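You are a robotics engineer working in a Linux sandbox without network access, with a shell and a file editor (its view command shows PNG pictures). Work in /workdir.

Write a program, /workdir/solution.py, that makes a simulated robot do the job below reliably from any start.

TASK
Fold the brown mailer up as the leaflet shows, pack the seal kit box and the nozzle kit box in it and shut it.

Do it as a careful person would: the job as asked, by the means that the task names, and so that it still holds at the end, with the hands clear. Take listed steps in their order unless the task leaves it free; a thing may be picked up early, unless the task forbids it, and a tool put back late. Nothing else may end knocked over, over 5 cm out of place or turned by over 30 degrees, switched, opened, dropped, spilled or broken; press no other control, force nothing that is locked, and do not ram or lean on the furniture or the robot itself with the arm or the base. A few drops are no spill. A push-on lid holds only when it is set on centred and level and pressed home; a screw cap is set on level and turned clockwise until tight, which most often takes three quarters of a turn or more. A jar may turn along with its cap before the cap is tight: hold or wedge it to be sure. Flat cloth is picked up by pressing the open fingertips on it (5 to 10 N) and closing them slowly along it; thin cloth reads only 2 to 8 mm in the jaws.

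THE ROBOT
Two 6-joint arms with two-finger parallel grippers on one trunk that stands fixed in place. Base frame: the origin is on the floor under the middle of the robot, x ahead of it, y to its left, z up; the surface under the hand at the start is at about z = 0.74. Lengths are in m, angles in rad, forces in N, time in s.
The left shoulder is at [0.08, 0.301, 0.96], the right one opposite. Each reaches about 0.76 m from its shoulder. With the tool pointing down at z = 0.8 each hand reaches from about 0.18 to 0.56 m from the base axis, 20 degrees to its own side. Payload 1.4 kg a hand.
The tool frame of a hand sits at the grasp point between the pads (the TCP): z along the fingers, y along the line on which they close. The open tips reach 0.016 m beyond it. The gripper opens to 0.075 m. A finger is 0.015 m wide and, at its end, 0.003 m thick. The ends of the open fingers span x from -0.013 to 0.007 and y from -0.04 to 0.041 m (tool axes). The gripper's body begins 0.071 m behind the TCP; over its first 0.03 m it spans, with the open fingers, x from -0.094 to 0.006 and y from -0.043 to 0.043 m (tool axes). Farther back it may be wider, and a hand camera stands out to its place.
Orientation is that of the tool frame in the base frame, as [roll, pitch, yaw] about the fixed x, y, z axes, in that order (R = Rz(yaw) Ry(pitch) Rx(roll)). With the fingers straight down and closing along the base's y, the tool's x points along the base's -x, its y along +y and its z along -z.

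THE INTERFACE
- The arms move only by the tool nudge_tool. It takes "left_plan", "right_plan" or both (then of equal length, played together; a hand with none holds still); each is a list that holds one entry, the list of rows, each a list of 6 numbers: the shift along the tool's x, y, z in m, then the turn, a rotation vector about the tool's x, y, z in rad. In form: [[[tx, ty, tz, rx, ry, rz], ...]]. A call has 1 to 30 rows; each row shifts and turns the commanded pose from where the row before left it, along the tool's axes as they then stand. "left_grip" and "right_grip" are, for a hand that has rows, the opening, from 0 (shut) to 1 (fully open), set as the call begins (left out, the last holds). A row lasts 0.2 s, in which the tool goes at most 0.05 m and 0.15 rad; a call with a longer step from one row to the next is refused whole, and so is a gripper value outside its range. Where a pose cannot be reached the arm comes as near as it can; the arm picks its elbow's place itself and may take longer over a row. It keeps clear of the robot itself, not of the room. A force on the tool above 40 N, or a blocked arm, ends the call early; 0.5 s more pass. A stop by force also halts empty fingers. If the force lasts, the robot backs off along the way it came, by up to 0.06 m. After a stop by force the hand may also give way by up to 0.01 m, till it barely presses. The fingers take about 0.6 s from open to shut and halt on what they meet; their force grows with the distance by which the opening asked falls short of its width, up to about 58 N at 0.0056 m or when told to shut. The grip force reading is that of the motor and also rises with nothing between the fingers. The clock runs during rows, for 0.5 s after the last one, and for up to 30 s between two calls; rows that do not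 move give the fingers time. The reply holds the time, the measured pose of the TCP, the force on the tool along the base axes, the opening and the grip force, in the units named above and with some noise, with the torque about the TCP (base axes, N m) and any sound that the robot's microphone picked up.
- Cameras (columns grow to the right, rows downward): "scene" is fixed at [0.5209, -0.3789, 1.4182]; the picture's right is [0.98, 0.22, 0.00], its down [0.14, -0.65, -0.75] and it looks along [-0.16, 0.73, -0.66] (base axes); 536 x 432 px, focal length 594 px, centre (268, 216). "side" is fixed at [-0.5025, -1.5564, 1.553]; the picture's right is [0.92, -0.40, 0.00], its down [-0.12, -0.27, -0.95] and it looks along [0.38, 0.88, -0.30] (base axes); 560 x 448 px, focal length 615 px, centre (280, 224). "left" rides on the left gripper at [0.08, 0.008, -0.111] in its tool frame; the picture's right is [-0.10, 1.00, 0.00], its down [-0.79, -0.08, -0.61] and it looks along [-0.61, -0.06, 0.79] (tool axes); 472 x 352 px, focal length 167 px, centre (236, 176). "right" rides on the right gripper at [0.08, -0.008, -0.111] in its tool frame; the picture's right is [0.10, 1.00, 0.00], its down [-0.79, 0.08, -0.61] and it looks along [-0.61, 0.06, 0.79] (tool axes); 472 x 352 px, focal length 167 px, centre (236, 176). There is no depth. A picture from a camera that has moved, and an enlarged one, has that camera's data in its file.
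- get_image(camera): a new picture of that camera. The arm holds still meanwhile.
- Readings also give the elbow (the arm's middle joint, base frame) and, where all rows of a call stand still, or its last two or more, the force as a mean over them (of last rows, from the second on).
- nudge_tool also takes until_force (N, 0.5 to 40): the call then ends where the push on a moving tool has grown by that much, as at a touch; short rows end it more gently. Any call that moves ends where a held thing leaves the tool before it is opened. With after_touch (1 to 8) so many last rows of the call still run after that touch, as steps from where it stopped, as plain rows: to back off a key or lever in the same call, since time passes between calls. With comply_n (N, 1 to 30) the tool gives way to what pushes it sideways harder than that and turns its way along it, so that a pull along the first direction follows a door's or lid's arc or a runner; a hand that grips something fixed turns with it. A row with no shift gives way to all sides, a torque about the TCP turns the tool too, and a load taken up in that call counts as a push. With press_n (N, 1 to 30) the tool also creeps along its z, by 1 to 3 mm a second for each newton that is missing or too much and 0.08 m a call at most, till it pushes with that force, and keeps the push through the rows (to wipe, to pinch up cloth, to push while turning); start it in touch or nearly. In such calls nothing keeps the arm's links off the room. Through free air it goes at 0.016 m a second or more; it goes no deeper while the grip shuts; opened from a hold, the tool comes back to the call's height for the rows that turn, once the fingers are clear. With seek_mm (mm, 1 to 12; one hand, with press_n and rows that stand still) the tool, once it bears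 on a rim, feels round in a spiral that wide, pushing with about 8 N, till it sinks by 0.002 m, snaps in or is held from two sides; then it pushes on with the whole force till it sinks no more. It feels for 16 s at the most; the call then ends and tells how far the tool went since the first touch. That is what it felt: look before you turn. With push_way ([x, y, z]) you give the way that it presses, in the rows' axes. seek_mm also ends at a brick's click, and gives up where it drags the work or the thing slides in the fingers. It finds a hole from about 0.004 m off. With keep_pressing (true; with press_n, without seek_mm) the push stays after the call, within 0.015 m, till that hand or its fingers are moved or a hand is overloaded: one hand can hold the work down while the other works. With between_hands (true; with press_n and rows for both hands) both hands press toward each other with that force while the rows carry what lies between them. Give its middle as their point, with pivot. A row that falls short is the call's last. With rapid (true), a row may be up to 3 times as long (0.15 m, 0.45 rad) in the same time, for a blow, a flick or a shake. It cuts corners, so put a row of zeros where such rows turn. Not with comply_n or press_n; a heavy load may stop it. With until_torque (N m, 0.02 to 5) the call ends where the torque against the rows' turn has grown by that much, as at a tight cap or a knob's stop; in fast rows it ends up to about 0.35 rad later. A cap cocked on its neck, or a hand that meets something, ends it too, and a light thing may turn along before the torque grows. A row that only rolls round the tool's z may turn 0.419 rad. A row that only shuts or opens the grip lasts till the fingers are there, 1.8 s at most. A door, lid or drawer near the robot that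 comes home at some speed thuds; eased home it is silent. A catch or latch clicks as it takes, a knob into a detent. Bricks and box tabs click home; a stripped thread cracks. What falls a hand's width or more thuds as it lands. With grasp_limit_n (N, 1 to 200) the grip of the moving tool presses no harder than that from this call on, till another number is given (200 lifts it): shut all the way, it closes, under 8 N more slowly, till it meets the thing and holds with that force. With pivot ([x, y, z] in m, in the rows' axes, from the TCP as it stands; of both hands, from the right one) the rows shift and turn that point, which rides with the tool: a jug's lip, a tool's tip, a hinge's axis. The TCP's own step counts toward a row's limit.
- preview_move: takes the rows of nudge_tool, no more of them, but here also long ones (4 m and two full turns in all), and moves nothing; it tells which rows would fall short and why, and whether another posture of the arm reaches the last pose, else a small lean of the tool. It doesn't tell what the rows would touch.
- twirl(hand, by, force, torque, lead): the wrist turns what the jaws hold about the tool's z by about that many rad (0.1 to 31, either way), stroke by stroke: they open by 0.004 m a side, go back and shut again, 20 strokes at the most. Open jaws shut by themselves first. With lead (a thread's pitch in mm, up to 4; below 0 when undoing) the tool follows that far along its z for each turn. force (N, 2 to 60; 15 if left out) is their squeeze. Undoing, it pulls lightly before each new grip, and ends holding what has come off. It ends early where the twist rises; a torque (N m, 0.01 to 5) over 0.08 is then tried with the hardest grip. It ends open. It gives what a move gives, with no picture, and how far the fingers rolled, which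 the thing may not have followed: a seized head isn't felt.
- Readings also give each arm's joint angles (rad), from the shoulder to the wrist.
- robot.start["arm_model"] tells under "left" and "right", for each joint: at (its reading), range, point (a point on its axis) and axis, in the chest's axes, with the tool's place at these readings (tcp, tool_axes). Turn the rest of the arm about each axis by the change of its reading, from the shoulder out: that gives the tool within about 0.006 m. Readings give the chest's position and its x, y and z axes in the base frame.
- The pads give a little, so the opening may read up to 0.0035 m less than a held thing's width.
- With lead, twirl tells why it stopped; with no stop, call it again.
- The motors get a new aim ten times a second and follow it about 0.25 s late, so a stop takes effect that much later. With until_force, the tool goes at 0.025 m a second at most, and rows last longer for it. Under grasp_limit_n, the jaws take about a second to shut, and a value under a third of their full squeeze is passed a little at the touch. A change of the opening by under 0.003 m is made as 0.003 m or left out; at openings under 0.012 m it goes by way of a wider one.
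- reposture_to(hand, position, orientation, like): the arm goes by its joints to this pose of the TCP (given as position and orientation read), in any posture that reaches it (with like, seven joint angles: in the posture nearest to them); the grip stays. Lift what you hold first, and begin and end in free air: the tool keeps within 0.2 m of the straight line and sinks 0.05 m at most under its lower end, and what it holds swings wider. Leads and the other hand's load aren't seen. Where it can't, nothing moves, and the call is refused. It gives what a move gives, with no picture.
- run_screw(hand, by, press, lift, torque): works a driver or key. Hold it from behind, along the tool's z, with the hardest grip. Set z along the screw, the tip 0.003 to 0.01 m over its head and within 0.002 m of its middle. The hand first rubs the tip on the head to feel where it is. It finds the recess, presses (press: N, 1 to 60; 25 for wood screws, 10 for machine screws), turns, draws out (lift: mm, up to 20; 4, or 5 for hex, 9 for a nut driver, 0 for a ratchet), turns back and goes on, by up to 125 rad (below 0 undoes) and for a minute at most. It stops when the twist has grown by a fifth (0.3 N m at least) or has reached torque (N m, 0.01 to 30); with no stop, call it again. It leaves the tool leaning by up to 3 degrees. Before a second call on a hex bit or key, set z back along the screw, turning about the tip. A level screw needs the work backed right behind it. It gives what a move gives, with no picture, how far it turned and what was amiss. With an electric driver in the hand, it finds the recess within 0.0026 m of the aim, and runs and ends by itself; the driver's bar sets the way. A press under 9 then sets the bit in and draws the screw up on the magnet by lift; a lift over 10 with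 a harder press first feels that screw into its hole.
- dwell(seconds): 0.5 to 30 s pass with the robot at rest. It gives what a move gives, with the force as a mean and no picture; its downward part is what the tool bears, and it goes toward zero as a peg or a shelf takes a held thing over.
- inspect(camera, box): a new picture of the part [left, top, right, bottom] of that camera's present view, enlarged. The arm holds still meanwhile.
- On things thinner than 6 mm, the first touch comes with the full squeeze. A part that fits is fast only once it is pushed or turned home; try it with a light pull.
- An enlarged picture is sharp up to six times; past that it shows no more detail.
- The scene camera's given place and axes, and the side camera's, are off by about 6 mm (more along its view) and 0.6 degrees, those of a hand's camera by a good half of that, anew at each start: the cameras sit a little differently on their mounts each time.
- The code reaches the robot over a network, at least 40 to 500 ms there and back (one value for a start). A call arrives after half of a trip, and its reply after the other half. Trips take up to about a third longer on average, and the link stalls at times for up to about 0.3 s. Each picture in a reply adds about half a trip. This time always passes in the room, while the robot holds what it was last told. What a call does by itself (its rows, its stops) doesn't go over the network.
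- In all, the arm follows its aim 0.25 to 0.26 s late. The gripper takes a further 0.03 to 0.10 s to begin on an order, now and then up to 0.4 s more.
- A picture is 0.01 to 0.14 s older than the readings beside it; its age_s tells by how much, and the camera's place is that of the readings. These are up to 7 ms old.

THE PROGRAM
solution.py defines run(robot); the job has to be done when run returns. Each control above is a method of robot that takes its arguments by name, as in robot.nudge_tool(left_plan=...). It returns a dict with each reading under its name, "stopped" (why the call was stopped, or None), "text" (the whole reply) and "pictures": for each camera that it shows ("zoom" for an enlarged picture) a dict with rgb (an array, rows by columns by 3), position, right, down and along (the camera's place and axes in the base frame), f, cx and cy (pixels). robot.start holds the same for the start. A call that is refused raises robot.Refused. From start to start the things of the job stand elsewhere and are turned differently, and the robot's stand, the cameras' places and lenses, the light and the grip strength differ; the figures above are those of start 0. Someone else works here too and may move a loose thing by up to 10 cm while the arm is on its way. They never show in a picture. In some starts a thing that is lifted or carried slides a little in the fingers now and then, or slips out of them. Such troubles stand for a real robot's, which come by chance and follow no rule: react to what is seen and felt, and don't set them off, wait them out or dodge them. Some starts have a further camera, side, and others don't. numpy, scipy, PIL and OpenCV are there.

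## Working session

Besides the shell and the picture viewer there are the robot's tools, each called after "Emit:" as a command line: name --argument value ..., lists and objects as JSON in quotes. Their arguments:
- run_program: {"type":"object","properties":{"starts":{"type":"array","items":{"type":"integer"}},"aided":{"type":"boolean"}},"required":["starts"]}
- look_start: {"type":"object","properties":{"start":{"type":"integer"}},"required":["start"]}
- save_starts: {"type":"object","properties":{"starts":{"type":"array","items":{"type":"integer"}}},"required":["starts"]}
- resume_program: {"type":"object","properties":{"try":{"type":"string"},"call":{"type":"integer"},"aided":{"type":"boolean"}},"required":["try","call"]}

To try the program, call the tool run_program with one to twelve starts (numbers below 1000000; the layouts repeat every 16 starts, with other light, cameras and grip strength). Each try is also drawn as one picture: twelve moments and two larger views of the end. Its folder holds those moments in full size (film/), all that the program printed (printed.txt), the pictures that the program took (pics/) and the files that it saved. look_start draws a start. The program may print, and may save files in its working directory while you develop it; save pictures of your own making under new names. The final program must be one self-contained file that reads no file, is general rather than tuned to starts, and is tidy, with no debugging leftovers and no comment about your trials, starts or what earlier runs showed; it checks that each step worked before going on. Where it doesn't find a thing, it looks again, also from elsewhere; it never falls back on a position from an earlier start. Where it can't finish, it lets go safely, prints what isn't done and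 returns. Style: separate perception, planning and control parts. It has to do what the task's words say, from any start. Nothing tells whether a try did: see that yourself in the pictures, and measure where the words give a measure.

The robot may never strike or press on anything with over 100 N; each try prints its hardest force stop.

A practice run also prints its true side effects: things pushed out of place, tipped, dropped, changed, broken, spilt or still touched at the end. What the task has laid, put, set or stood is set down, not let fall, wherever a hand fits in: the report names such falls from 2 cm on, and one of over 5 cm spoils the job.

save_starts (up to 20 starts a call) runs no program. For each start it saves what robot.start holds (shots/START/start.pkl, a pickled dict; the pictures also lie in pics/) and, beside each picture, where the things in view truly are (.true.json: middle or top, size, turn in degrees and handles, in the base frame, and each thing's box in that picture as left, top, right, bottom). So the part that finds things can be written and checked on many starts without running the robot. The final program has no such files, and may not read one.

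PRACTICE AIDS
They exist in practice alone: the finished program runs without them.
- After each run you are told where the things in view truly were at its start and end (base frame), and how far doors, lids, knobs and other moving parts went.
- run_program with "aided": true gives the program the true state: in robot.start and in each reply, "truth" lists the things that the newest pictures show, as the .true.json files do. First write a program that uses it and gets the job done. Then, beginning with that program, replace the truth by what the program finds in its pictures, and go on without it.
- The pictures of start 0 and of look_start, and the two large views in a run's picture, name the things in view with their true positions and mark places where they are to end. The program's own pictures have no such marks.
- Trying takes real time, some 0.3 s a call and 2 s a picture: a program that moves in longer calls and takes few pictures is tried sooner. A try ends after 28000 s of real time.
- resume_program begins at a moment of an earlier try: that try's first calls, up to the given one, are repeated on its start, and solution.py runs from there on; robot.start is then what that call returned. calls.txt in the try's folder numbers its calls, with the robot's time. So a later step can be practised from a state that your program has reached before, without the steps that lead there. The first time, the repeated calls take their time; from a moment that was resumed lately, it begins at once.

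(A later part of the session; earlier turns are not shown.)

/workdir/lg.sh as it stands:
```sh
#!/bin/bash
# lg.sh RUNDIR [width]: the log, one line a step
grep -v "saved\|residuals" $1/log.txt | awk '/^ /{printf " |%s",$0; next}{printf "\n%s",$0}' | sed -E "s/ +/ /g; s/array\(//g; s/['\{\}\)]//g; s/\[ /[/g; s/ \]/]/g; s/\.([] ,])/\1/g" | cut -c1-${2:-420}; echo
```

```bash
cd /workdir; cat p/i_hands.py
```

```text
class Hands:
    """Makes the strokes that have been planned. Each begins with the hand at its first station."""
    SETTING_TIME = 10       # a crease that is held bent for so long springs back less

    def __init__(self, arms, eyes, scene):
        self.arms, self.eyes, self.scene = arms, eyes, scene
        self.lookouts = {}

    def router(self, hand, avoid=None):
        other = self.arms.points(OTHER[hand])
        return Router(hand, FULL_OPENING, self.scene, [np.vstack(both) for both in zip(other, avoid)] if avoid else other)

    def park(self, hand, avoid=None, slope=Step.SLOPE):
        """Takes a hand out of the way, to where its camera sees the mailer. `avoid` is where the other arm is to go."""
        arms, router = self.arms, self.router(hand, avoid)
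        place, tool = self.lookouts.get((hand, slope), (None, None))
        if place is None or carry_length(place, self.scene.mailer) > 45 or router.clearance(solve(hand, tool[None]))[0] < 20:
            tool = lookout(hand, arms.models[hand].mount, router, self.scene.points(), place_of(self.eyes.scene_camera), slope)
            self.lookouts[hand, slope] = self.scene.mailer, tool
        if max(apart(arms.last[hand].tool, tool)) > 3:
            arms.travel(hand, tool, arms.opening(hand), self.scene)

    def park_both(self, slope=Step.SLOPE):
        """Parks both hands as far as it can. The one may have to wait for the other."""
        for hand in sorted(HANDS, key=lambda hand: -self.arms.tool(hand)[2, 3]) * 2:
            with suppress(Trouble):
                self.park(hand, slope=slope)

    def clear_for(self, hand, strokes):
        """Parks the other hand clear of a stroke, and of the card as the stroke moves it."""
        card = apply(self.scene.mailer, np.vstack([card_points(state)[::12] for state in strokes.states]))
        on_hand, *others = (points[::3] for points in swept_points(strokes, hand, self.scene.mailer))
        self.park(OTHER[hand], (np.vstack([on_hand, card]), *others))

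    def approach(self, hand, strokes):
        self.arms.travel(hand, self.scene.mailer @ strokes.tools[0, 0], strokes.openings[0, 0], self.scene)

    @staticmethod
    def poised(hold, tool):
        """Where a holding hand comes from and goes back to."""
        return pose(10 * Z) @ tool if "at" in hold.notes else tool @ pose(-40 * Z)

    def approach_hold(self, hand, hold):
        self.arms.travel(hand, self.poised(hold, self.scene.mailer @ hold.tools[0, 0]), hold.openings[0, 0], self.scene)

    def hold(self, hand, hold):
        """Presses the card down with the fingertips, or takes it by a wall."""
        arms, tool = self.arms, self.scene.mailer @ hold.tools[0, 0]
        if "at" in hold.notes:
            arms.move({hand: [Way(tool, at=hold.notes["at"][0]), Way(tool, -hold.press * Z, hold.notes["at"][0])]}, step=5)
        else:
            arms.move({hand: [Way(tool)]})
            self.pinch(hand, "the wall")
            arms.move({hand: [Way(tool, -hold.press * Z)]})

    def release(self, hand, hold):
        arms, tool = self.arms, self.scene.mailer @ hold.tools[0, 0]
        arms.move({hand: [Way(tool)]}, rest=1)
        if "at" not in hold.notes:
            arms.grip(hand, hold.openings[0, 0])
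        arms.move({hand: [Way(self.poised(hold, tool))]})

    def pinch(self, hand, what, force=40):
        self.arms.grip(hand, 0, force, rest=5)
        if self.arms.opening(hand) < .8:
            raise Trouble(f"{what} is not in the {hand} hand")

    def let_go(self):
        """Stops pressing and holding, and draws each hand that is near the card back and up."""
        arms = self.arms
        arms.move({hand: [Way(arms.tool(hand))] for hand in HANDS}, rest=2)
        for hand in HANDS:
            if arms.grips[hand] < arms.opening(hand) - .8:
                arms.grip(hand, min(arms.opening(hand) + 18, FULL_OPENING))
        for hand in sorted(HANDS, key=lambda hand: -arms.tool(hand)[2, 3]):
            tools = arms.tool(hand) @ pose(np.outer(range(0, 71, 10), -Z))
            tools = np.concatenate([tools, pose(np.outer(np.arange(0, TABLE_Z + 140 - tools[-1, 2, 3], 10), Z)) @ tools[-1]])
            q = solve(hand, tools)
            gaps = np.minimum(arm_gap(arm_parts(hand, q, FULL_OPENING), arms.points(OTHER[hand])), 1000 * (joint_margin(q) - .04))
            count = np.argmin(np.r_[gaps >= min(gaps[0], 10) - 3, False])
            if np.linalg.norm(self.scene.points() - place_of(tools[0]), axis=1).min() < 80:
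                arms.move({hand: [Way(tool) for tool in tools[:count]]}, step=11)

    def roll(self, roll, choice, squeeze=9):
        arms, mailer, hand, notes, press = self.arms, self.scene.mailer, choice.hand, choice.notes, roll.PRESS

        def way(lean, opening, height=0.0, force=press, pull=0.0):
            tool, pin = roll.tool(notes, lean, opening, height)
            return Way(mailer @ tool, -force * Z - pull * mailer[:3, :3] @ PANELS[roll.flap].out, pin)

        arms.move({hand: [way(-3.5, FULL_OPENING, 12, 0)]})
        for _ in range(6):
            flat = roll.rest < 8
            leans = (-3.5, 0, 3, 6, 10, 18, 26, 34) if flat else np.linspace(0, notes["lean"], 7)
            arms.move({hand: [way(leans[0], FULL_OPENING, force=0), way(leans[0], FULL_OPENING)]}, step=5)
            ways = [way(lean, roll.opening(lean, roll.carried(lean)) - 3, pull=3) for lean in leans]
            arms.move({hand: ways[:1]}, rest=5, openings={hand: roll.length - 15 if flat else 0}, grasp_limit_n=squeeze)
            w0 = arms.opening(hand)  #D
            arms.move({hand: ways[1:]}, swing=2.5 if flat else 4.5, rest=1)
            self.note(f'rest {roll.rest:.0f} w0 {w0:.1f} w {arms.opening(hand):.1f}')  #D
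            bend = roll.carried(leans[-1]) if arms.opening(hand) > roll.length - 12.5 or not flat else 0
            if bend - leans[-1] > 40:
                arms.move({hand: [way(notes["lean"], BOARD, force=.7 * press)]}, step=10, rest=2, grasp_limit_n=2 * squeeze)
                bend = roll.END if arms.opening(hand) < 20 else bend
            if bend >= roll.END:
                arms.wait(self.SETTING_TIME)
            arms.move({hand: [way(leans[-1] * .9, FULL_OPENING, 0, press / 2)]}, step=15, rest=1, openings={hand: FULL_OPENING},
                      grasp_limit_n=200)
            arms.move({hand: [way(leans[-1] * .6, FULL_OPENING, 0, 4), way(leans[-1] * .3, FULL_OPENING, 6, 0)]})
            if bend >= roll.END:
                return
            if not bend:
                break
            roll = roll.raised(max(roll.rest, .85 * sprung_back(bend)))
        raise Trouble(f"the {roll.flap} flap did not come up")

    def hoist(self, hoist, choice):
        arms, mailer, hand, notes = self.arms, self.scene.mailer, choice.hand, choice.notes
        ways = [Way(mailer @ hoist.tool(notes, station), mailer[:3, :3] @ hoist.force(station), (TUCK_END - TUCK_Y - hoist.DEPTH) * Z)
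                for station in hoist.stations(notes["lean"])]
        arms.move({hand: ways[:1]})
        self.pinch(hand, "the tuck flap", 200)
        arms.move({hand: ways[1:hoist.FARTHEST + 1]}, step=10, swing=5, rest=2)
        self.note('farthest')  #D
        arms.wait(self.SETTING_TIME)
        arms.move({hand: ways[hoist.FARTHEST + 1:]}, step=10, swing=5, rest=1)
        self.leave(choice)

    def leave(self, choice):
        """Opens the hand and takes it to the last station."""
        self.arms.grip(choice.hand, choice.stroke.openings[0, -1])
        self.arms.move({choice.hand: [Way(self.scene.mailer @ choice.stroke.tools[0, -1])]})

    def sweep(self, sweep, choice):
        arms, mailer, hand, notes = self.arms, self.scene.mailer, choice.hand, choice.notes

        def way(angle, gap=0.0):
            return Way(mailer @ sweep.tool(notes, angle, gap), mailer[:3, :3] @ sweep.force(notes, angle))

        arms.move({hand: [way(angle) for angle in np.linspace(sweep.angles[sweep.flap], sweep.END + sweep.BEYOND, 13)]}, step=5)
        if sweep.PRESS:
            down = unit(mailer[:3, :3] @ sweep.normal(sweep.END) - 3 * Z)
            arms.move({hand: [Way(way(sweep.END + 8).tool, sweep.PRESS * down)]}, rest=4)
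            arms.move({hand: [Way(way(sweep.END).tool, .6 * sweep.PRESS * down)]})
        arms.wait(self.SETTING_TIME)
        self.note('held')  #D
        back = np.linspace(sweep.END, sprung_back(sweep.END), 4)
        arms.move({hand: [Way(way(angle).tool) for angle in back] + [Way(way(back[-1], 8).tool)]}, step=5)

    def lead(self, lead, choice):
        arms, hand, (_, grip, *way, upright, _) = self.arms, choice.hand, self.scene.mailer @ choice.stroke.tools[0]
        arms.move({hand: [Way(grip)]})
        self.pinch(hand, "the front wall")
        for part in np.array_split(way, 2):
            arms.move({hand: [Way(tool) for tool in part]}, step=10, swing=4, rest=3)
            self.note('part')  #D
        arms.move({hand: [Way(upright, -3 * Z)]}, swing=4, rest=3)
        arms.move({hand: [Way(upright)]})
        self.leave(choice)
        self.scene.mailer = self.scene.mailer @ lead.places[-1]

    def stand(self, _, choice):
        arms, hand, (_, grip, half, upright, _) = self.arms, choice.hand, self.scene.mailer @ choice.stroke.tools[0]
        arms.move({hand: [Way(grip)]})
        self.pinch(hand, "the ear")
        arms.move({hand: [Way(tool, -4 * Z) for tool in (grip, half, upright)]}, swing=4, rest=5)
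        self.note('upright')  #D
        arms.move({hand: [Way(upright)]})
        self.leave(choice)

    def wrap(self, wrap, choice):
        arms, mailer, hand, notes = self.arms, self.scene.mailer, choice.hand, choice.notes
        lead, other = np.zeros(3), OTHER[hand]
        arms.move({hand: [Way(mailer @ choice.stroke.tools[0, 1])]})
        for station in wrap.stations():
            tool, opening = wrap.tool(notes, station)
            arms.move({hand: [Way(mailer @ pose(lead) @ tool, mailer[:3, :3] @ wrap.force(station))]}, step=9, rest=int(station[1] > 100),
                      openings={hand: opening}, grasp_limit_n=200)
            if opening > 0:
                lead = np.clip(lead + (0, .4, .6) * place_of(tool - inverse(mailer) @ arms.tool(hand)), -25, 25)
            if station[1] in (55, 120, 160): self.note(f'{station[1]} lead {lead[1:]}')  #D
        arms.grip(hand, 0, 25)
        self.note('pinched')  #D
        self.scene.angles.update(wrap.state(wrap.stations()[-1]))
        for _ in range(3):
            if not arms.clicks:
                self.pinch_again(hand, mailer @ pose(wrap.HIGHER * Z) @ tool)
            if not arms.clicks:
                self.release(other, choice.hold)
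                self.park(other)
                self.lock(wrap, hand)
                self.approach_hold(other, choice.hold)
                self.hold(other, choice.hold)
        arms.move({hand: [Way(arms.tool(hand))]}, rest=3, openings={hand: 38}, grasp_limit_n=200)
        self.note('opened')  #D
        arms.move({hand: [Way(arms.last[hand].tool @ pose(-85 * Z))]})
        self.note('left')  #D

    def pinch_again(self, hand, tool):
        """Eases the grip on a side wall, creeps to this pose and takes the wall anew."""
        arms, aim = self.arms, tool
        arms.move({hand: [Way(arms.tool(hand))]}, rest=2, openings={hand: 16}, grasp_limit_n=200)
        for _ in range(3):
            arms.move({hand: [Way(aim)]}, rest=1)
            aim = pose(.8 * place_of(tool - arms.tool(hand))) @ aim
        arms.grip(hand, 0, 18, rest=6)
        self.note('again')  #D

    def lock(self, wrap, hand):
        """Rolls the hand that pinches a side wall inward against its own grip, until the tab clicks into its slot."""
        arms, mailer = self.arms, self.scene.mailer
        pinch = arms.tool(hand)
        for angle, moment in ((0, 0), (3, 800), (7, 1300), (11, 1500), (15, 1600), (19, 1700)):
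            if not arms.clicks:
                twist = -SIDES[wrap.side] * moment * mailer[:3, 1]
                arms.move({hand: [Way(mailer @ wrap.rolled(inverse(mailer) @ pinch, angle), -15 * Z, moment=twist)]}, swing=2, rest=2)
                self.note(f'rolled {angle} clicks {arms.clicks} roll {np.degrees(to_rotvec(inverse(mailer)@arms.tool(hand)@inverse(pinch)@mailer))}')  #D
        arms.move({hand: [Way(pinch, -8 * Z), Way(pinch)]}, swing=4, rest=1)
        self.note('unrolled')  #D

    def press(self, step, choice):
        arms, hand, at, (above, *way) = self.arms, choice.hand, choice.notes["at"], self.scene.mailer @ choice.stroke.tools[0]
        arms.move({hand: [Way(tool, at=at) for tool in way] + [Way(way[-1], -step.PRESS * Z, at)]}, step=5, rest=2)
        self.note('pressed')  #D
        arms.wait(step.SECONDS)
        arms.move({hand: [Way(way[-1]), Way(above)]})

    def slide(self, choice, force=7):
        """Presses the fingertips down at the second station and draws along what they press on. Gives the shift."""
        arms, hand, at, (_, *way, away) = self.arms, choice.hand, choice.notes["at"], self.scene.mailer @ choice.stroke.tools[0]
        shift = place_of(way[-1] - way[0])
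        arms.move({hand: [Way(way[0], at=at), Way(way[0], -force * Z, at)]}, step=5, rest=2)
        self.note('pressed')  #D
        arms.move({hand: [Way(tool, force * (.4 * unit(shift) - Z), at) for tool in way]}, step=8, rest=2)
        self.note('dragged')  #D
        arms.move({hand: [Way(way[-1]), Way(away)]})
        return pose(shift)

    def drag(self, drag, choice):
        drag.kit.place = self.slide(choice) @ drag.kit.place

    def shove(self, _, choice):
        self.scene.mailer = self.slide(choice) @ self.scene.mailer

    def tuck(self, tuck, choice):
        arms, mailer, hand, lead = self.arms, self.scene.mailer, choice.hand, np.zeros(3)
        for station in tuck.stations():
            tool, opening, at = tuck.tool(choice.notes, station)
            force = mailer[:3, :3] @ (0, station[4], -station[5])
            arms.move({hand: [Way(mailer @ pose(lead) @ tool, force, at)]}, step=7, swing=5, rest=1, openings={hand: opening}, grasp_limit_n=200)
            lag = apply(tool, at) - apply(inverse(mailer) @ arms.tool(hand), at)
            lead = np.clip(lead + .6 * (lag - 3 * Y), (0, 0, -6), (0, 15, 10 if station[0] < 55 else 2))
            self.note(f'{np.round(station[:2])} lag {lag[1:]}')  #D
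        arms.move({hand: [Way(mailer @ tool, -12 * Z, at)]})
        arms.wait(self.SETTING_TIME)
        arms.move({hand: [Way(mailer @ tool), Way(mailer @ choice.stroke.tools[0, -1])]})

    def pack(self, pack, choice, check):
        arms, hand, kit, scene = self.arms, choice.hand, pack.kit, self.scene
        grasp, (over, placed) = kit.place @ choice.notes["grasp"], scene.mailer @ choice.stroke.tools[0, 2:4]

        def held():
            return abs(arms.opening(hand) - kit.size[1]) < 6

        def carry(tool):
            arms.travel(hand, tool, kit.size[1], scene.without(kit), (Solid([kit.corners], 8, 2, 30), inverse(choice.notes["grasp"])))
            if not held():
                raise Trouble(f"the {kit.name} has slipped out of the hand")

        def set_down(tool, opening):
            arms.move({hand: [Way(pose(20 * Z) @ tool), Way(tool, -2 * Z)]}, step=6, rest=2)
            self.note('placed')  #D
            if (arms.tool(hand) - tool)[2, 3] > 17:
                raise Trouble(f"the {kit.name} has met something on its way down")
            arms.move({hand: [Way(tool)]}, rest=3, openings={hand: opening})
            kit.place = tool @ inverse(choice.notes["grasp"])

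        arms.move({hand: [Way(pose(25 * Z) @ grasp), Way(grasp)]}, rest=1)
        arms.grip(hand, 0, 20, rest=6)
        self.note('grasped')  #D
        if not held():
            raise Trouble(f"the {kit.name} is not in the hand")
        try:
            arms.move({hand: [Way(pose(30 * Z) @ grasp)]}, rest=3)
            carry(over)
            self.note('over')  #D
            check(hand)
            set_down(placed, choice.stroke.openings[0, 4])
        except Trouble:
            if held():
                carry(pose(30 * Z) @ grasp)
                set_down(grasp, FULL_OPENING)
            raise
        arms.move({hand: [Way(pose(20 * Z) @ placed), Way(over)]})

    def make(self, step, choice, check):
        """Makes a step. `check` is given the first hand to arrive, just before it touches anything."""
        hand, other, self.arms.clicks = choice.hand, OTHER[choice.hand], 0
        strokes = {Roll: self.roll, Hoist: self.hoist, Sweep: self.sweep, Shove: self.shove, Lead: self.lead, Stand: self.stand, Wrap: self.wrap,
                   Seat: self.press, Shut: self.press, Drag: self.drag, Pack: partial(self.pack, check=check), Tuck: self.tuck}
        if choice.hold:
            self.clear_for(other, choice.hold)
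            self.approach_hold(other, choice.hold)
            check(other)
            self.hold(other, choice.hold)
            self.approach(hand, choice.stroke)
        else:
            self.clear_for(hand, choice.stroke)
            self.approach(hand, choice.stroke)
            check(hand, getattr(step, "kit", None))
        next(stroke for kind, stroke in strokes.items() if isinstance(step, kind))(step, choice)
        if choice.hold:
            self.release(other, choice.hold)
        self.scene.angles.update(step.outcome())
```

```bash
cd /workdir; for k in 61 63; do echo "=== $k"; ./lg.sh runs/087_start$k 330 | tail -n 42; done
```

```text
=== 61
MOVE [461 -23.7 -104.1] [420 20 -120]
STEP moving the mailer right 0.1 x=28.0 flip=1.0 pitch=0.0 | [587] part R err[1.8 0.6 0.9] w2.7 | [588] part R err[1.6 1.5 0.9] w2.7 | look47 [598] t=1302 ag=0.87/747 dM=[0.5 3.8 -0.7] front=87 ERR [0.1 1 -0.3] | look48 [601] t=1305 ag=0.85/750 dM=[0.1 -0 0] ERR [0.2 1 -0.3] | fit_kit seal kit box [727.1 -19.7 75.5] [98.1] | fit
STEP drawing the seal kit box nearer right 2.6 at=[6 2.3 0] | fit_kit seal kit box [728.1 -15.8 75.5] [87.5 81.6] | fit_kit seal kit box [727.9 -16.8 76] [88.3 81.7] | [609] pressed R err[6.3 0.7 -3.7] w0.0 dM=[-0.1 -1.2 0.2] front=90 lt=92 li=87 | [612] dragged R err[14.4 -13.9 -22.6] w0.0 dM=[-0.1 -1.1 0.1] front=90 rt=94 ri=8
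STEP drawing the seal kit box nearer right 2.3 at=[6 2.3 0] | fit_kit seal kit box [654.7 -49 138] [20.3] | fit_kit seal kit box [654.7 -49 138] []
TROUBLE the seal kit box has been moved | [642] trouble R err[1.6 0.1 3.4] w0.0 dM=[0.1 -1 0.2] lt=92 li=87 ri=85 | look61 [647] t=1357 ag=0.89/801 dM=[0.1 -0.1 -0] ERR [0 0.8 -0.3] | fit_kit seal kit box [663.6 -40.8 158] [43.7] | fit_kit seal kit box [663.6 -40.8 158] [] | fit_kit seal kit box [796.9 -159.4 45] [0] | fit_kit s
MOVE [422.9 17.8 -120.7] [422.9 17.8 -120.7]
STEP drawing the seal kit box nearer right 2.5 at=[6 2.3 0] | fit_kit seal kit box [666.3 -22.6 141] [14.9 76.3] | fit_kit seal kit box [670.8 -16 147] [65.6]
TROUBLE the seal kit box has been moved | [694] trouble R err[3.2 2 3.2] w0.0 dM=[0 -1 0.2] lt=92 li=87 ri=85 | look81 [699] t=1421 ag=0.89/800 dM=[0 0 -0] ERR [0.1 0.9 -0.3] | fit_kit seal kit box [664.4 -40.5 155] [42.8] | fit_kit seal kit box [664.4 -40.5 155] [] | fit_kit seal kit box [796.6 -159.7 45] [0] | fit_kit seal kit
STEP drawing the seal kit box nearer right 2.1 at=[-6 -2.3 0] | fit_kit seal kit box [657 -50.3 137] [29.7 28.9] | fit_kit seal kit box [657 -50.3 137] []
TROUBLE the seal kit box has been moved | [745] trouble R err[1.1 1.2 3.4] w0.0 dM=[-0 -1 0.2] lt=92 li=87 ri=85 | look101 [751] t=1476 ag=0.89/791 dM=[-0 -0 0] ERR [0.1 0.9 -0.3] | fit_kit seal kit box [666.1 -39.8 153] [42.3] | fit_kit seal kit box [666.1 -39.8 153] [] | fit_kit seal kit box [241.2 -626.2 135] [] | fit_kit sea
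STEP drawing the seal kit box nearer right 2.1 at=[-5.4 2.3 0] | fit_kit seal kit box [649.6 -45.4 135] [-3] | fit_kit seal kit box [649.6 -45.4 135] []
TROUBLE the seal kit box has been moved | [783] trouble R err[2.9 1 3.1] w0.0 dM=[-0 -1 0.2] lt=92 li=87 | look116 [788] t=1522 ag=0.89/793 dM=[0 0.1 -0] ERR [0.1 0.9 -0.3] | fit_kit seal kit box [663.7 -49.8 147] [41.1] | fit_kit seal kit box [663.7 -49.8 147] [] | fit_kit seal kit box [796.6 -159.7 45] [0] | fit_kit seal kit b
MOVE [422.9 17.7 -120.7] [422.9 17.7 -120.7]
STEP drawing the seal kit box nearer right 2.4 at=[6 -2.3 0] | fit_kit seal kit box [672.1 -32.6 137] [24.3 77.2] | fit_kit seal kit box [677.6 -29.6 137] [68.7] | [834] pressed R err[-6.6 6.5 19.9] w0.0 dM=[-0 -1.1 0.2] lt=92 li=87 | [836] dragged R err[15.7 -10.9 -22.3] w0.0 dM=[0 -1 0.1] li=87 rt=94 ri=85 | look136 [841] t=15
STEP drawing the seal kit box nearer right 1.5 at=[6 2.3 0] | fit_kit seal kit box [634.8 -68 136.5] [77.6 0.2] | fit_kit seal kit box [634.8 -68 136.5] [77.6] | [854] pressed R err[4.8 -1.3 -2.9] w0.0 dM=[0.1 -1.1 0.2] lt=92 li=87 ri=85 | [856] dragged R err[3 -0.3 -4.3] w0.0 dM=[0 -0.9 0.1] li=87 rt=94 ri=85 | look140 [862] t=
MOVE [422.9 17.7 -120.7] [380 20 -140]
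STEP moving the mailer left 0.1 x=28.0 flip=1.0 pitch=0.0 | check 0.85 469 [-0.2 -0.4 0] | [872] part L err[-1.2 1.2 -2.2] w2.7 | [873] part L err[-1.4 -0.1 -2.1] w2.7 | look142 [883] t=1641 ag=0.87/657 dM=[-2.1 3.3 1.3] front=87 rw=2 ERR [-0.6 3.2 -0.2] | look143 [886] t=1644 ag=0.86/644 dM=[-0 -0 -0] ERR [-0.6 3.2 -0.2] 
STEP packing the seal kit box right 4.7 | fit_kit seal kit box [518.2 -163.6 137] [72.8 0 96.8] | fit_kit seal kit box [517.9 -164 136.5] [72.7 97.4] | [894] grasped R err[3.3 -0.2 -1.1] w47.7 | [898] over R err[2.9 -0.7 1] w47.7 | [901] placed R err[5.6 -1.5 -1.5] w47.7 | look145 [909] t=1685 ag=0.91/669 dM=[-0.1 -0.6 -0.7] fro
MOVE [383.4 19.4 -139.5] [383.4 19.4 -139.5]
STEP packing the nozzle kit box right 1.0 | fit_kit nozzle kit box [388.2 -304.7 76] [30 23.2 95.5] | fit_kit nozzle kit box [389.2 -305 75.5] [97.6] | [920] grasped R err[4.4 -0.7 -0.9] w41.6 | [924] over R err[3.7 0.3 -2.4] w41.6 | [927] placed R err[7.9 1.4 -0.9] w41.6 | look148 [935] t=1724 ag=0.92/679 dM=[-0.3 0.5 -0.3] ERR
MOVE [383.9 19.2 -139.8] [383.9 19.2 -139.8]
STEP folding the left wing left 1.2 spot=[-122 166] follow=0.0 | [952] held L err[2.6 1.1 1] w0.0 R err[3.7 -0.4 -1.4] w2.7 | look150 [964] t=1813 ag=0.92/701 dM=[0.6 -0.7 -0.5] lw=92 ERR [-0.2 0.7 0.4] 
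STEP folding the right wing right 0.6 spot=[119 156] follow=0.0 | [978] held L err[-0.9 2.1 18.3] w2.1 R err[1.7 6.6 1.9] w0.0 | ! 981 left hand out of reach, approached as far as the arm can: row 1 (row 1: the arm cant take that pose from this posture; short by 0.0 m and 0.052 rad | look151 [991] t=1884 ag=0.90/635 dM=[-4.5 2.2
MOVE [387.9 20.5 -139.3] [387.9 20.5 -139.3]
STEP shutting the lid left 0.1 x=0.0 flip=1.0 pitch=0.0 | check 0.78 263 [-0.3 1.3 -0.7] | [997] [2 2] lag [4.3 20.2] L err[-0.4 -4.3 -20.2] w56.0 | [998] [6 18] lag [6.9 23.3] L err[2.5 -6.9 -33.9] w56.0 | [999] [7 36] lag [4.9 22.8] L err[2.8 -7.3 -33.5] w56.0 | [1000] [8 55] lag [0.8 17.7] L err[2.9 -4.8 -28] w56.0 | [1001] [
STEP shutting the lid left 0.7 x=0.0 flip=-1.0 pitch=0.0 | check 0.75 325 [0.4 0.1 0.1] | [1040] [41 26] lag [2.7 18.2] L err[2.3 -2.7 -18] w31.2 R err[1.9 2 0.8] w0.0 | [1041] [41 80] lag [-3.3 10.1] L err[0.4 3.1 -19.2] w58.1 R err[2 1.9 0.7] w0.0 | [1042] [41 95] lag [-14.7 6.4] L err[-1.1 14.2 -14.4] w58.1 R err[2 1.9 0.7] w
MOVE [373.3 60.4 -136.9] [340 -140 -160]
STEP moving the mailer left 1.9 x=-50.0 flip=1.0 pitch=30.0 | check 0.87 308 [5.4 5.6 -1.2]
TROUBLE the mailer has been moved | [1077] trouble L err[1.4 -4.4 -10] w26.2 dM=[5.6 6.2 -0.9] lid=56 tuck=-8 lt=92 li=87 | look157 [1083] t=2045 ag=0.68/426 dM=[5.3 5.9 -1.5] front=87 lid=48 tuck=22 ERR [-0.2 -0.7 0.1] tuck+31 | look158 [1086] t=2047 ag=0.68/424 dM=[-0 -0 -0] ERR [-0.3 -0.7 0.1] tuck+31 | look159 [1091] t=2052 
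STEP moving the mailer left 3.4 x=-50.0 flip=1.0 pitch=30.0 | check 0.49 181 [8.7 9.5 -0.7]
TROUBLE the front wall is not in the left hand | [1100] trouble L err[3.6 12 18.1] w0.4 dM=[40.1 19.3 2.4] tilt=3 lid=56 lt=92 li=87 | look160 [1108] t=2072 ag=0.95/553 dM=[40.3 21.1 2] front=87 ERR [-0.4 -0.6 0.3] 
TROUBLE no arm can move the mailer | look161 [1112] t=2077 ag=0.95/556 dM=[0.1 0.1 -0] front=90 ERR [-0.4 -0.5 0.2] 
STEP shutting the lid left 0.7 x=0.0 flip=-1.0 pitch=0.0 | [1120] [58 -11] lag [1.9 18.5] L err[0.5 -1.9 -18.5] w0.2 R err[2.9 1.9 -0.1] w0.0 | [1121] [58 80] lag [-3.2 16.1] L err[1.6 3 -17] w69.7 R err[2.9 1.9 -0.2] w0.0 | [1122] [46 95] lag [-15.1 14.8] L err[-0.2 14.6 -14.7] w59.9 R err[2.9 1.8 -0.2] w0.0 | [1123] [38 110] l
STEP shutting the lid left 0.7 x=0.0 flip=1.0 pitch=0.0 | [1157] [58 -7] lag [23.3 22] L err[-1.3 -23.3 -22.1] w4.9 R err[3.3 2.1 -0.5] w0.0 | [1158] [58 80] lag [-11.7 16.2] L err[4.8 -0.6 -17.5] w70.5 R err[3.2 2.5 -0.6] w0.0 | [1159] [46 95] lag [-14 18] L err[5 10.3 -18.4] w59.5 R err[3.1 3 -0.5] w0.0 | [1160] [38 110] lag [
STEP shutting the lid left 0.7 x=0.0 flip=1.0 pitch=0.0 | [1194] [59 -22] lag [4.3 20.1] L err[3.1 -4.3 -20.1] w0.0 R err[3.6 1.1 0.3] w0.0 | [1195] [59 80] lag [-3.4 15.5] L err[3.9 2.5 -16.3] w69.9 R err[3.5 1.8 -0.1] w0.0 | [1196] [46 95] lag [-10 19] L err[5.4 9.7 -19.3] w60.0 R err[3.6 1.8 -0.1] w0.0 | [1197] [38 110] lag [
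MOVE [361.5 7.8 -123] [361.5 7.8 -123]
STEP shutting the lid left 0.0 x=0.0 flip=-1.0 pitch=0.0 | [1228] [21 -23] lag [-8.2 -0.3] L err[2.8 7.1 1.2] w36.1 | [1229] [21 18] lag [-19.2 -12.3] L err[2.6 16.3 14.6] w55.7 | [1230] [21 36] lag [-30.5 -25.1] L err[2.2 25.9 34.2] w55.5 | [1231] [21 55] lag [-36.2 -36.4] L err[2.2 30.8 46] w55.3 | ! 1232 stopped in row 3 (lef
TROUBLE a move ended early: stopped in row 3 (left hand: the arm was blocked (hand on something outside; the commanded pose is now the measured one | [1233] trouble L err[0 0 0] w56.0 R err[0 0 0] w0.0 dM=[0.4 -1 0.2] lid=25 lw=74 lt=95 li=84 rt=88 | look165 [1240] t=2276 ag=0.95/608 dM=[0.2 0 0.2] lid=25 tuck=-13 lw=86 ERR [0 0
STEP shutting the lid left 0.7 x=0.0 flip=-1.0 pitch=0.0 | [1251] [25 -13] lag [4.8 12.8] L err[-1.3 -4.8 -12.8] w0.0 R err[0.5 2.2 2.6] w0.0 | [1252] [25 80] lag [-8.2 -4.1] L err[-1.1 7 -3.1] w53.0 R err[0.6 2.1 2.5] w0.0 | [1253] [25 95] lag [-13.7 -5.1] L err[-1.5 13.5 1] w53.0 R err[0.6 2.1 2.5] w0.0 | [1254] [25 110] lag [
ABORT the mailer is not in sight
took 2383.94

=== 63
STEP creasing the front wall left 0.8 spot=[-60 -104] follow=0.0 | check 0.85 400 [0.6 -0 -0.1] | ! 275 stopped in row 4 (right hand: the force on the tool passed its limit at 40 N (the readings are from after the stop; the commanded pose is now the measured one
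TROUBLE a move ended early: stopped in row 4 (right hand: the force on the tool passed its limit at 40 N (the readings are from after the stop; the commanded pose is now the measured one | [276] trouble L err[0 0 0] w0.0 R err[0 0 0] w0.0 dM=[0.5 0.9 0.2] front=63 lfe=-13 lt=1 rfe=-9 ro=0 rt=1 | look19 [284] t=657 ag=0.87/701 dM
STEP creasing the front wall left 1.6 spot=[-60 -104] follow=0.2 | check 0.84 452 [0.5 -0.1 -0.1] | [300] held L err[-3.9 5 -1.8] w0.0 R err[11.2 1.2 -5.3] w0.0 | look22 [310] t=734 ag=0.93/647 dM=[-1 0.2 -0.1] front=43 ERR [-0.5 -0.4 0.4] lfe+18 | fit_kit seal kit box [742.2 94 128] [96.9] | fit_kit seal kit box [742.2 94 128] 
STEP creasing the front wall left 1.8 spot=[-60 -104] follow=0.2 | [323] held L err[-4.3 3.7 -3.3] w0.0 R err[9.6 3.2 -5.2] w0.0 | look24 [333] t=790 ag=0.94/649 dM=[-0.1 -0.1 -0.1] ERR [-0.6 -0.5 0.2] lfe+19 | fit_kit seal kit box [742.2 94 128] [96.9] | fit_kit seal kit box [742.2 94 128] [96.9] | places 104 100 tried 1 rough 
MOVE [332.4 -71.6 -130.6] [372.4 -111.6 -130.6]
STEP moving the mailer left 0.2 at=[5.1 -2.3 0] | [340] pressed L err[-0.3 -7.4 -3.2] w0.0 | [341] dragged L err[2.2 -14.6 -3.5] w0.0 | look26 [347] t=837 ag=0.89/740 dM=[1.3 -17.3 0.1] front=52 back=76 lfe=1 ERR [-0.7 -0.6 0.3] lfe+17 | fit_kit seal kit box [742.2 94 128] [97] | fit_kit seal kit box [742.2 94 128] [97]
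STEP moving the mailer left 0.3 x=-28.0 flip=1.0 pitch=15.0
TROUBLE the front wall is not in the left hand | [357] trouble L err[-2.2 -7 -4.5] w0.0 dM=[0.6 0.3 0.1] front=89 lfe=-17 rfe=-17 | look28 [364] t=852 ag=0.96/898 dM=[0.2 0.2 -0] front=88 lfe=-15 rfe=-12 ERR [-0.5 -0.5 0.3] | fit_kit seal kit box [742.2 94 128] [96.9] | fit_kit seal kit box [742.2 94 128] [96.9]
STEP moving the mailer right 0.1 x=-28.0 flip=1.0 pitch=0.0 | [374] part R err[6.7 0.6 -11.7] w2.2 | [375] part R err[6.8 0.5 -12.1] w2.2 | look30 [384] t=880 ag=0.97/917 dM=[0.9 1.1 -1.2] lfe=-17 rfe=-15 ERR [-0.1 0.6 -0] | fit_kit seal kit box [742.2 94 128] [96.9] | fit_kit seal kit box [742.2 94 128] [96.9]
STEP creasing the front wall right 0.3 spot=[60 -104] follow=0.0 | [399] held L err[-2.5 -9.5 -4.7] w0.0 R err[10.7 -2.8 -9.8] w0.0 | look32 [409] t=934 ag=0.96/926 dM=[0.2 0.4 0.2] lfe=-21 rfe=-18 ERR [-0.6 0.3 0.1] | fit_kit seal kit box [742.2 94 128] [96.9] | fit_kit seal kit box [742.2 94 128] [96.9]
STEP creasing the back wall right 1.3 spot=[60 104] follow=0.0 | [422] held L err[-2.7 -11.3 -4.7] w0.0 R err[26 1.5 -32.7] w0.0 | look34 [432] t=986 ag=0.94/791 dM=[6.4 -31.8 -11.7] front=88 back=81 lfe=-19 ERR [-1.4 0.1 0.4] | fit_kit seal kit box [742.2 94 128] [96.8] | fit_kit seal kit box [742.2 94 128] [96.8] | places 1647
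MOVE [344.8 -97.1 -143.3] [460 -60 -110]
STEP moving the mailer right 0.1 x=28.0 flip=1.0 pitch=0.0 | [442] part R err[7.2 2.3 -10.4] w2.2 | [443] part R err[7.1 1.5 -10.3] w2.2 | look36 [452] t=1055 ag=0.95/881 dM=[-0.4 -1.3 -0.8] back=78 ERR [-0.5 1 0] | fit_kit seal kit box [742.2 94 128] [97] | fit_kit seal kit box [742.2 94 128] [97]
STEP folding the left back ear left 1.6 spot=[-122 70] follow=0.0 | [464] held L err[-5.5 -0.3 -0.6] w0.0 R err[12.7 -3.2 -7.3] w0.0 | look38 [474] t=1099 ag=0.95/901 dM=[0.3 -0.3 0.1] back=70 lbe=83 ERR [-0.2 0.7 0.2] | fit_kit seal kit box [742.2 94 128] [96.9] | fit_kit seal kit box [742.2 94 128] [96.9]
STEP folding the right back ear right 1.2 spot=[122 70] follow=0.2 | [485] held L err[-5.9 -8.6 -4.1] w0.0 R err[7.6 6.6 -6.7] w0.0 | look40 [495] t=1141 ag=0.95/897 dM=[-0.1 0 -0] ERR [-0.2 0.7 0.1] | fit_kit seal kit box [742.2 94 128] [97] | fit_kit seal kit box [742.2 94 128] [97]
STEP folding the right back ear right 1.2 spot=[122 70] follow=0.2 | [506] held L err[-6.2 -8.3 -3.3] w0.0 R err[8.3 6.6 -6.3] w0.0 | look42 [516] t=1184 ag=0.94/893 dM=[0.1 -0 -0] ERR [-0.2 0.7 0.1] | fit_kit seal kit box [742.2 94 128] [96.9] | fit_kit seal kit box [742.2 94 128] [96.9] | places 1627 91 tried 1 rough 9.42 best
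MOVE [458.6 -59.4 -110.7] [458.6 -59.4 -110.7]
STEP folding the right back ear right 1.2 spot=[122 70] follow=0.2 | [527] held L err[-3.6 -9.5 -3.9] w0.0 R err[8 7.3 -6.1] w0.0 | look44 [537] t=1257 ag=0.94/868 dM=[0 -0 0] ERR [-0.1 0.7 0.1] | fit_kit seal kit box [742.2 94 128] [96.9] | fit_kit seal kit box [742.2 94 128] [96.9]
STEP folding the right back ear right 1.2 spot=[122 70] follow=0.2 | [548] held L err[-4.5 -7.9 -3.9] w0.0 R err[7.9 7.3 -5.3] w0.0 | look46 [558] t=1302 ag=0.94/869 dM=[-0.1 -0 0] ERR [-0.2 0.7 0.1] | fit_kit seal kit box [742.2 94 128] [96.9] | fit_kit seal kit box [742.2 94 128] [96.9]
STEP folding the right back ear right 0.9 spot=[122 63] follow=0.2 | ! 567 stopped in row 3 (right hand: the force on the tool passed its limit at 40 N (the readings are from after the stop; the commanded pose is now the measured one
TROUBLE a move ended early: stopped in row 3 (right hand: the force on the tool passed its limit at 40 N (the readings are from after the stop; the commanded pose is now the measured one | [568] trouble L err[0 0 0] w0.0 R err[0 0 0] w0.0 dM=[0.1 -0.3 0.1] li=-0 ri=-0 | look48 [576] t=1331 ag=0.94/877 dM=[0.3 -0.1 0.1] ERR [0.1 
MOVE [458.4 -59.6 -110.5] [458.4 -59.6 -110.5]
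STEP folding the right back ear right 1.3 spot=[122 70] follow=0.2 | [587] held L err[-1.1 -5.6 -3.5] w0.0 R err[3.1 6 -1.5] w0.0 | look50 [597] t=1414 ag=0.93/895 dM=[-0.1 0 0.1] back=62 rbe=92 ERR [0 0.6 0.3] | fit_kit seal kit box [742.2 94 128] [97] | fit_kit seal kit box [742.2 94 128] [97]
STEP folding the right front ear right 0.6 spot=[122 -63] follow=0.0 | [609] held L err[-1.2 -5 -3.7] w0.0 R err[-0.5 -4.1 -3.5] w0.0 | look52 [619] t=1459 ag=0.94/889 dM=[0.1 -0.2 0] front=82 rfe=90 ERR [0.1 0.4 0.3] | fit_kit seal kit box [742.2 94 128] [97] | fit_kit seal kit box [742.2 94 128] [97]
STEP folding the left front ear left 0.5 spot=[-122 -63] follow=0.0 | [631] held L err[-1.9 -10.4 -8.2] w0.0 R err[2.7 1.4 -5.1] w0.0 | look54 [641] t=1514 ag=0.94/859 dM=[0.1 -0.1 -0.1] lfe=100 ERR [0.2 0.3 0.3] | fit_kit seal kit box [742.2 94 128] [97] | fit_kit seal kit box [742.2 94 128] [97]
STEP raising the left side wall left 0.3 x=-28.0 flip=1.0 pitch=0.0 | [651] part L err[-0.2 -0.1 -0.1] w2.5 | [652] part L err[-2.4 -2.2 0] w2.5 | look56 [660] t=1550 ag=0.95/929 dM=[0.8 2.3 -0] front=89 back=65 lo=22 ERR [0.7 0.3 0.2] ri+4 | fit_kit seal kit box [742.2 94 128] [96.9] | fit_kit seal kit box [742.2 94 128] [96.9]
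STEP raising the right side wall right 0.1 x=28.0 flip=1.0 pitch=0.0 | [670] part R err[-1.3 2.9 -2.7] w2.5 | [671] part R err[2 2 -2.9] w2.5 | look58 [679] t=1580 ag=0.95/932 dM=[-1 3.8 -1.1] ro=22 ERR [0 -0 0.1] | fit_kit seal kit box [742.2 94 128] [97] | fit_kit seal kit box [742.2 94 128] [97]
STEP standing the back wall upright right 0.3 x=119.0 flip=1.0 pitch=-50.0 | [687] upright R err[-1.1 0.5 -0.4] w1.9 | look60 [695] t=1599 ag=0.94/904 dM=[-2.3 -0.2 0.8] back=82 lo=11 ERR [-0 0.3 0] | fit_kit seal kit box [742.2 94 128] [97] | fit_kit seal kit box [742.2 94 128] [97]
STEP standing the back wall upright left 0.3 x=-119.0 flip=-1.0 pitch=-45.0 | [704] upright L err[-1.9 -2.5 -2.1] w1.9 | look62 [712] t=1618 ag=0.95/892 dM=[-1.3 -1.2 3.9] ERR [-0 -0 0] | fit_kit seal kit box [742.2 94 128] [96.9] | fit_kit seal kit box [742.2 94 128] [96.9] | places 2367 228 tried 1 rough 7.56 best 10.47 standi
MOVE [463.8 -57.7 -107] [463.8 -57.7 -107]
STEP standing the back wall upright left 0.3 x=-119.0 flip=-1.0 pitch=-45.0 | [721] upright L err[-1.9 -2 -1.1] w1.9 | look64 [729] t=1650 ag=0.94/887 dM=[-1.4 -1.6 2.1] ERR [-0.7 0.6 -0.1] | fit_kit seal kit box [742.2 94 128] [96.9] | fit_kit seal kit box [742.2 94 128] [96.9]
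STEP standing the back wall upright left 0.3 x=-119.0 flip=-1.0 pitch=-45.0 | [738] upright L err[-1.1 -3.5 -3.2] w1.9 | look66 [746] t=1667 ag=0.94/873 dM=[0.4 -1.6 1.5] ERR [-0.5 -0.1 0.5] | fit_kit seal kit box [742.2 94 128] [97] | fit_kit seal kit box [742.2 94 128] [97]
STEP standing the back wall upright left 0.3 x=-119.0 flip=-1.0 pitch=-45.0 | [755] upright L err[-0.3 -2.6 -2.1] w1.9 | look68 [763] t=1685 ag=0.94/853 dM=[-0.1 -0.5 1.1] ERR [-0.8 0.4 -0.4] | fit_kit seal kit box [742.2 94 128] [97] | fit_kit seal kit box [742.2 94 128] [97] | places 2322 230 tried 1 rough 7.27 best 10.05 stan
MOVE [460.5 -55.7 -102.2] [460.5 -55.7 -102.2]
STEP standing the back wall upright left 0.3 x=-119.0 flip=-1.0 pitch=-45.0 | [772] upright L err[-0.1 -2.6 -1.1] w1.9 | look70 [780] t=1709 ag=0.94/849 dM=[0.2 -0.3 1] ERR [-0.6 0.2 -0.3] | fit_kit seal kit box [742.2 94 128] [96.9] | fit_kit seal kit box [742.2 94 128] [96.9]
STEP standing the back wall upright left 0.3 x=-119.0 flip=-1.0 pitch=-45.0 | [788] upright L err[-1 -3.2 -1] w1.9 | look72 [796] t=1726 ag=0.94/868 dM=[-0.6 0.7 1.3] ERR [-0.1 -0 -0] | fit_kit seal kit box [742.2 94 128] [96.9] | fit_kit seal kit box [742.2 94 128] [96.9]
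STEP standing the back wall upright left 0.3 x=-119.0 flip=-1.0 pitch=-45.0 | [805] upright L err[-2 -3.5 -2.4] w1.9 | look74 [813] t=1744 ag=0.95/860 dM=[-0.7 0.8 1.1] ERR [-0.6 -0.1 0.1] | fit_kit seal kit box [742.2 94 128] [96.9] | fit_kit seal kit box [742.2 94 128] [96.9] | places 2318 233 tried 1 rough 7.04 best 9.86 stan
MOVE [462 -54.8 -98.7] [462 -54.8 -98.7]
STEP standing the back wall upright left 0.3 x=-119.0 flip=-1.0 pitch=-45.0 | [822] upright L err[-1.4 -2.7 -1.8] w1.9 | look76 [830] t=1771 ag=0.95/860 dM=[-0.6 -0.9 0.7] ERR [-0.3 0.1 -0.2] | fit_kit seal kit box [742.2 94 128] [96.9] | fit_kit seal kit box [742.2 94 128] [96.9]
ABORT standing the back wall upright did not work
took 1772.12
```

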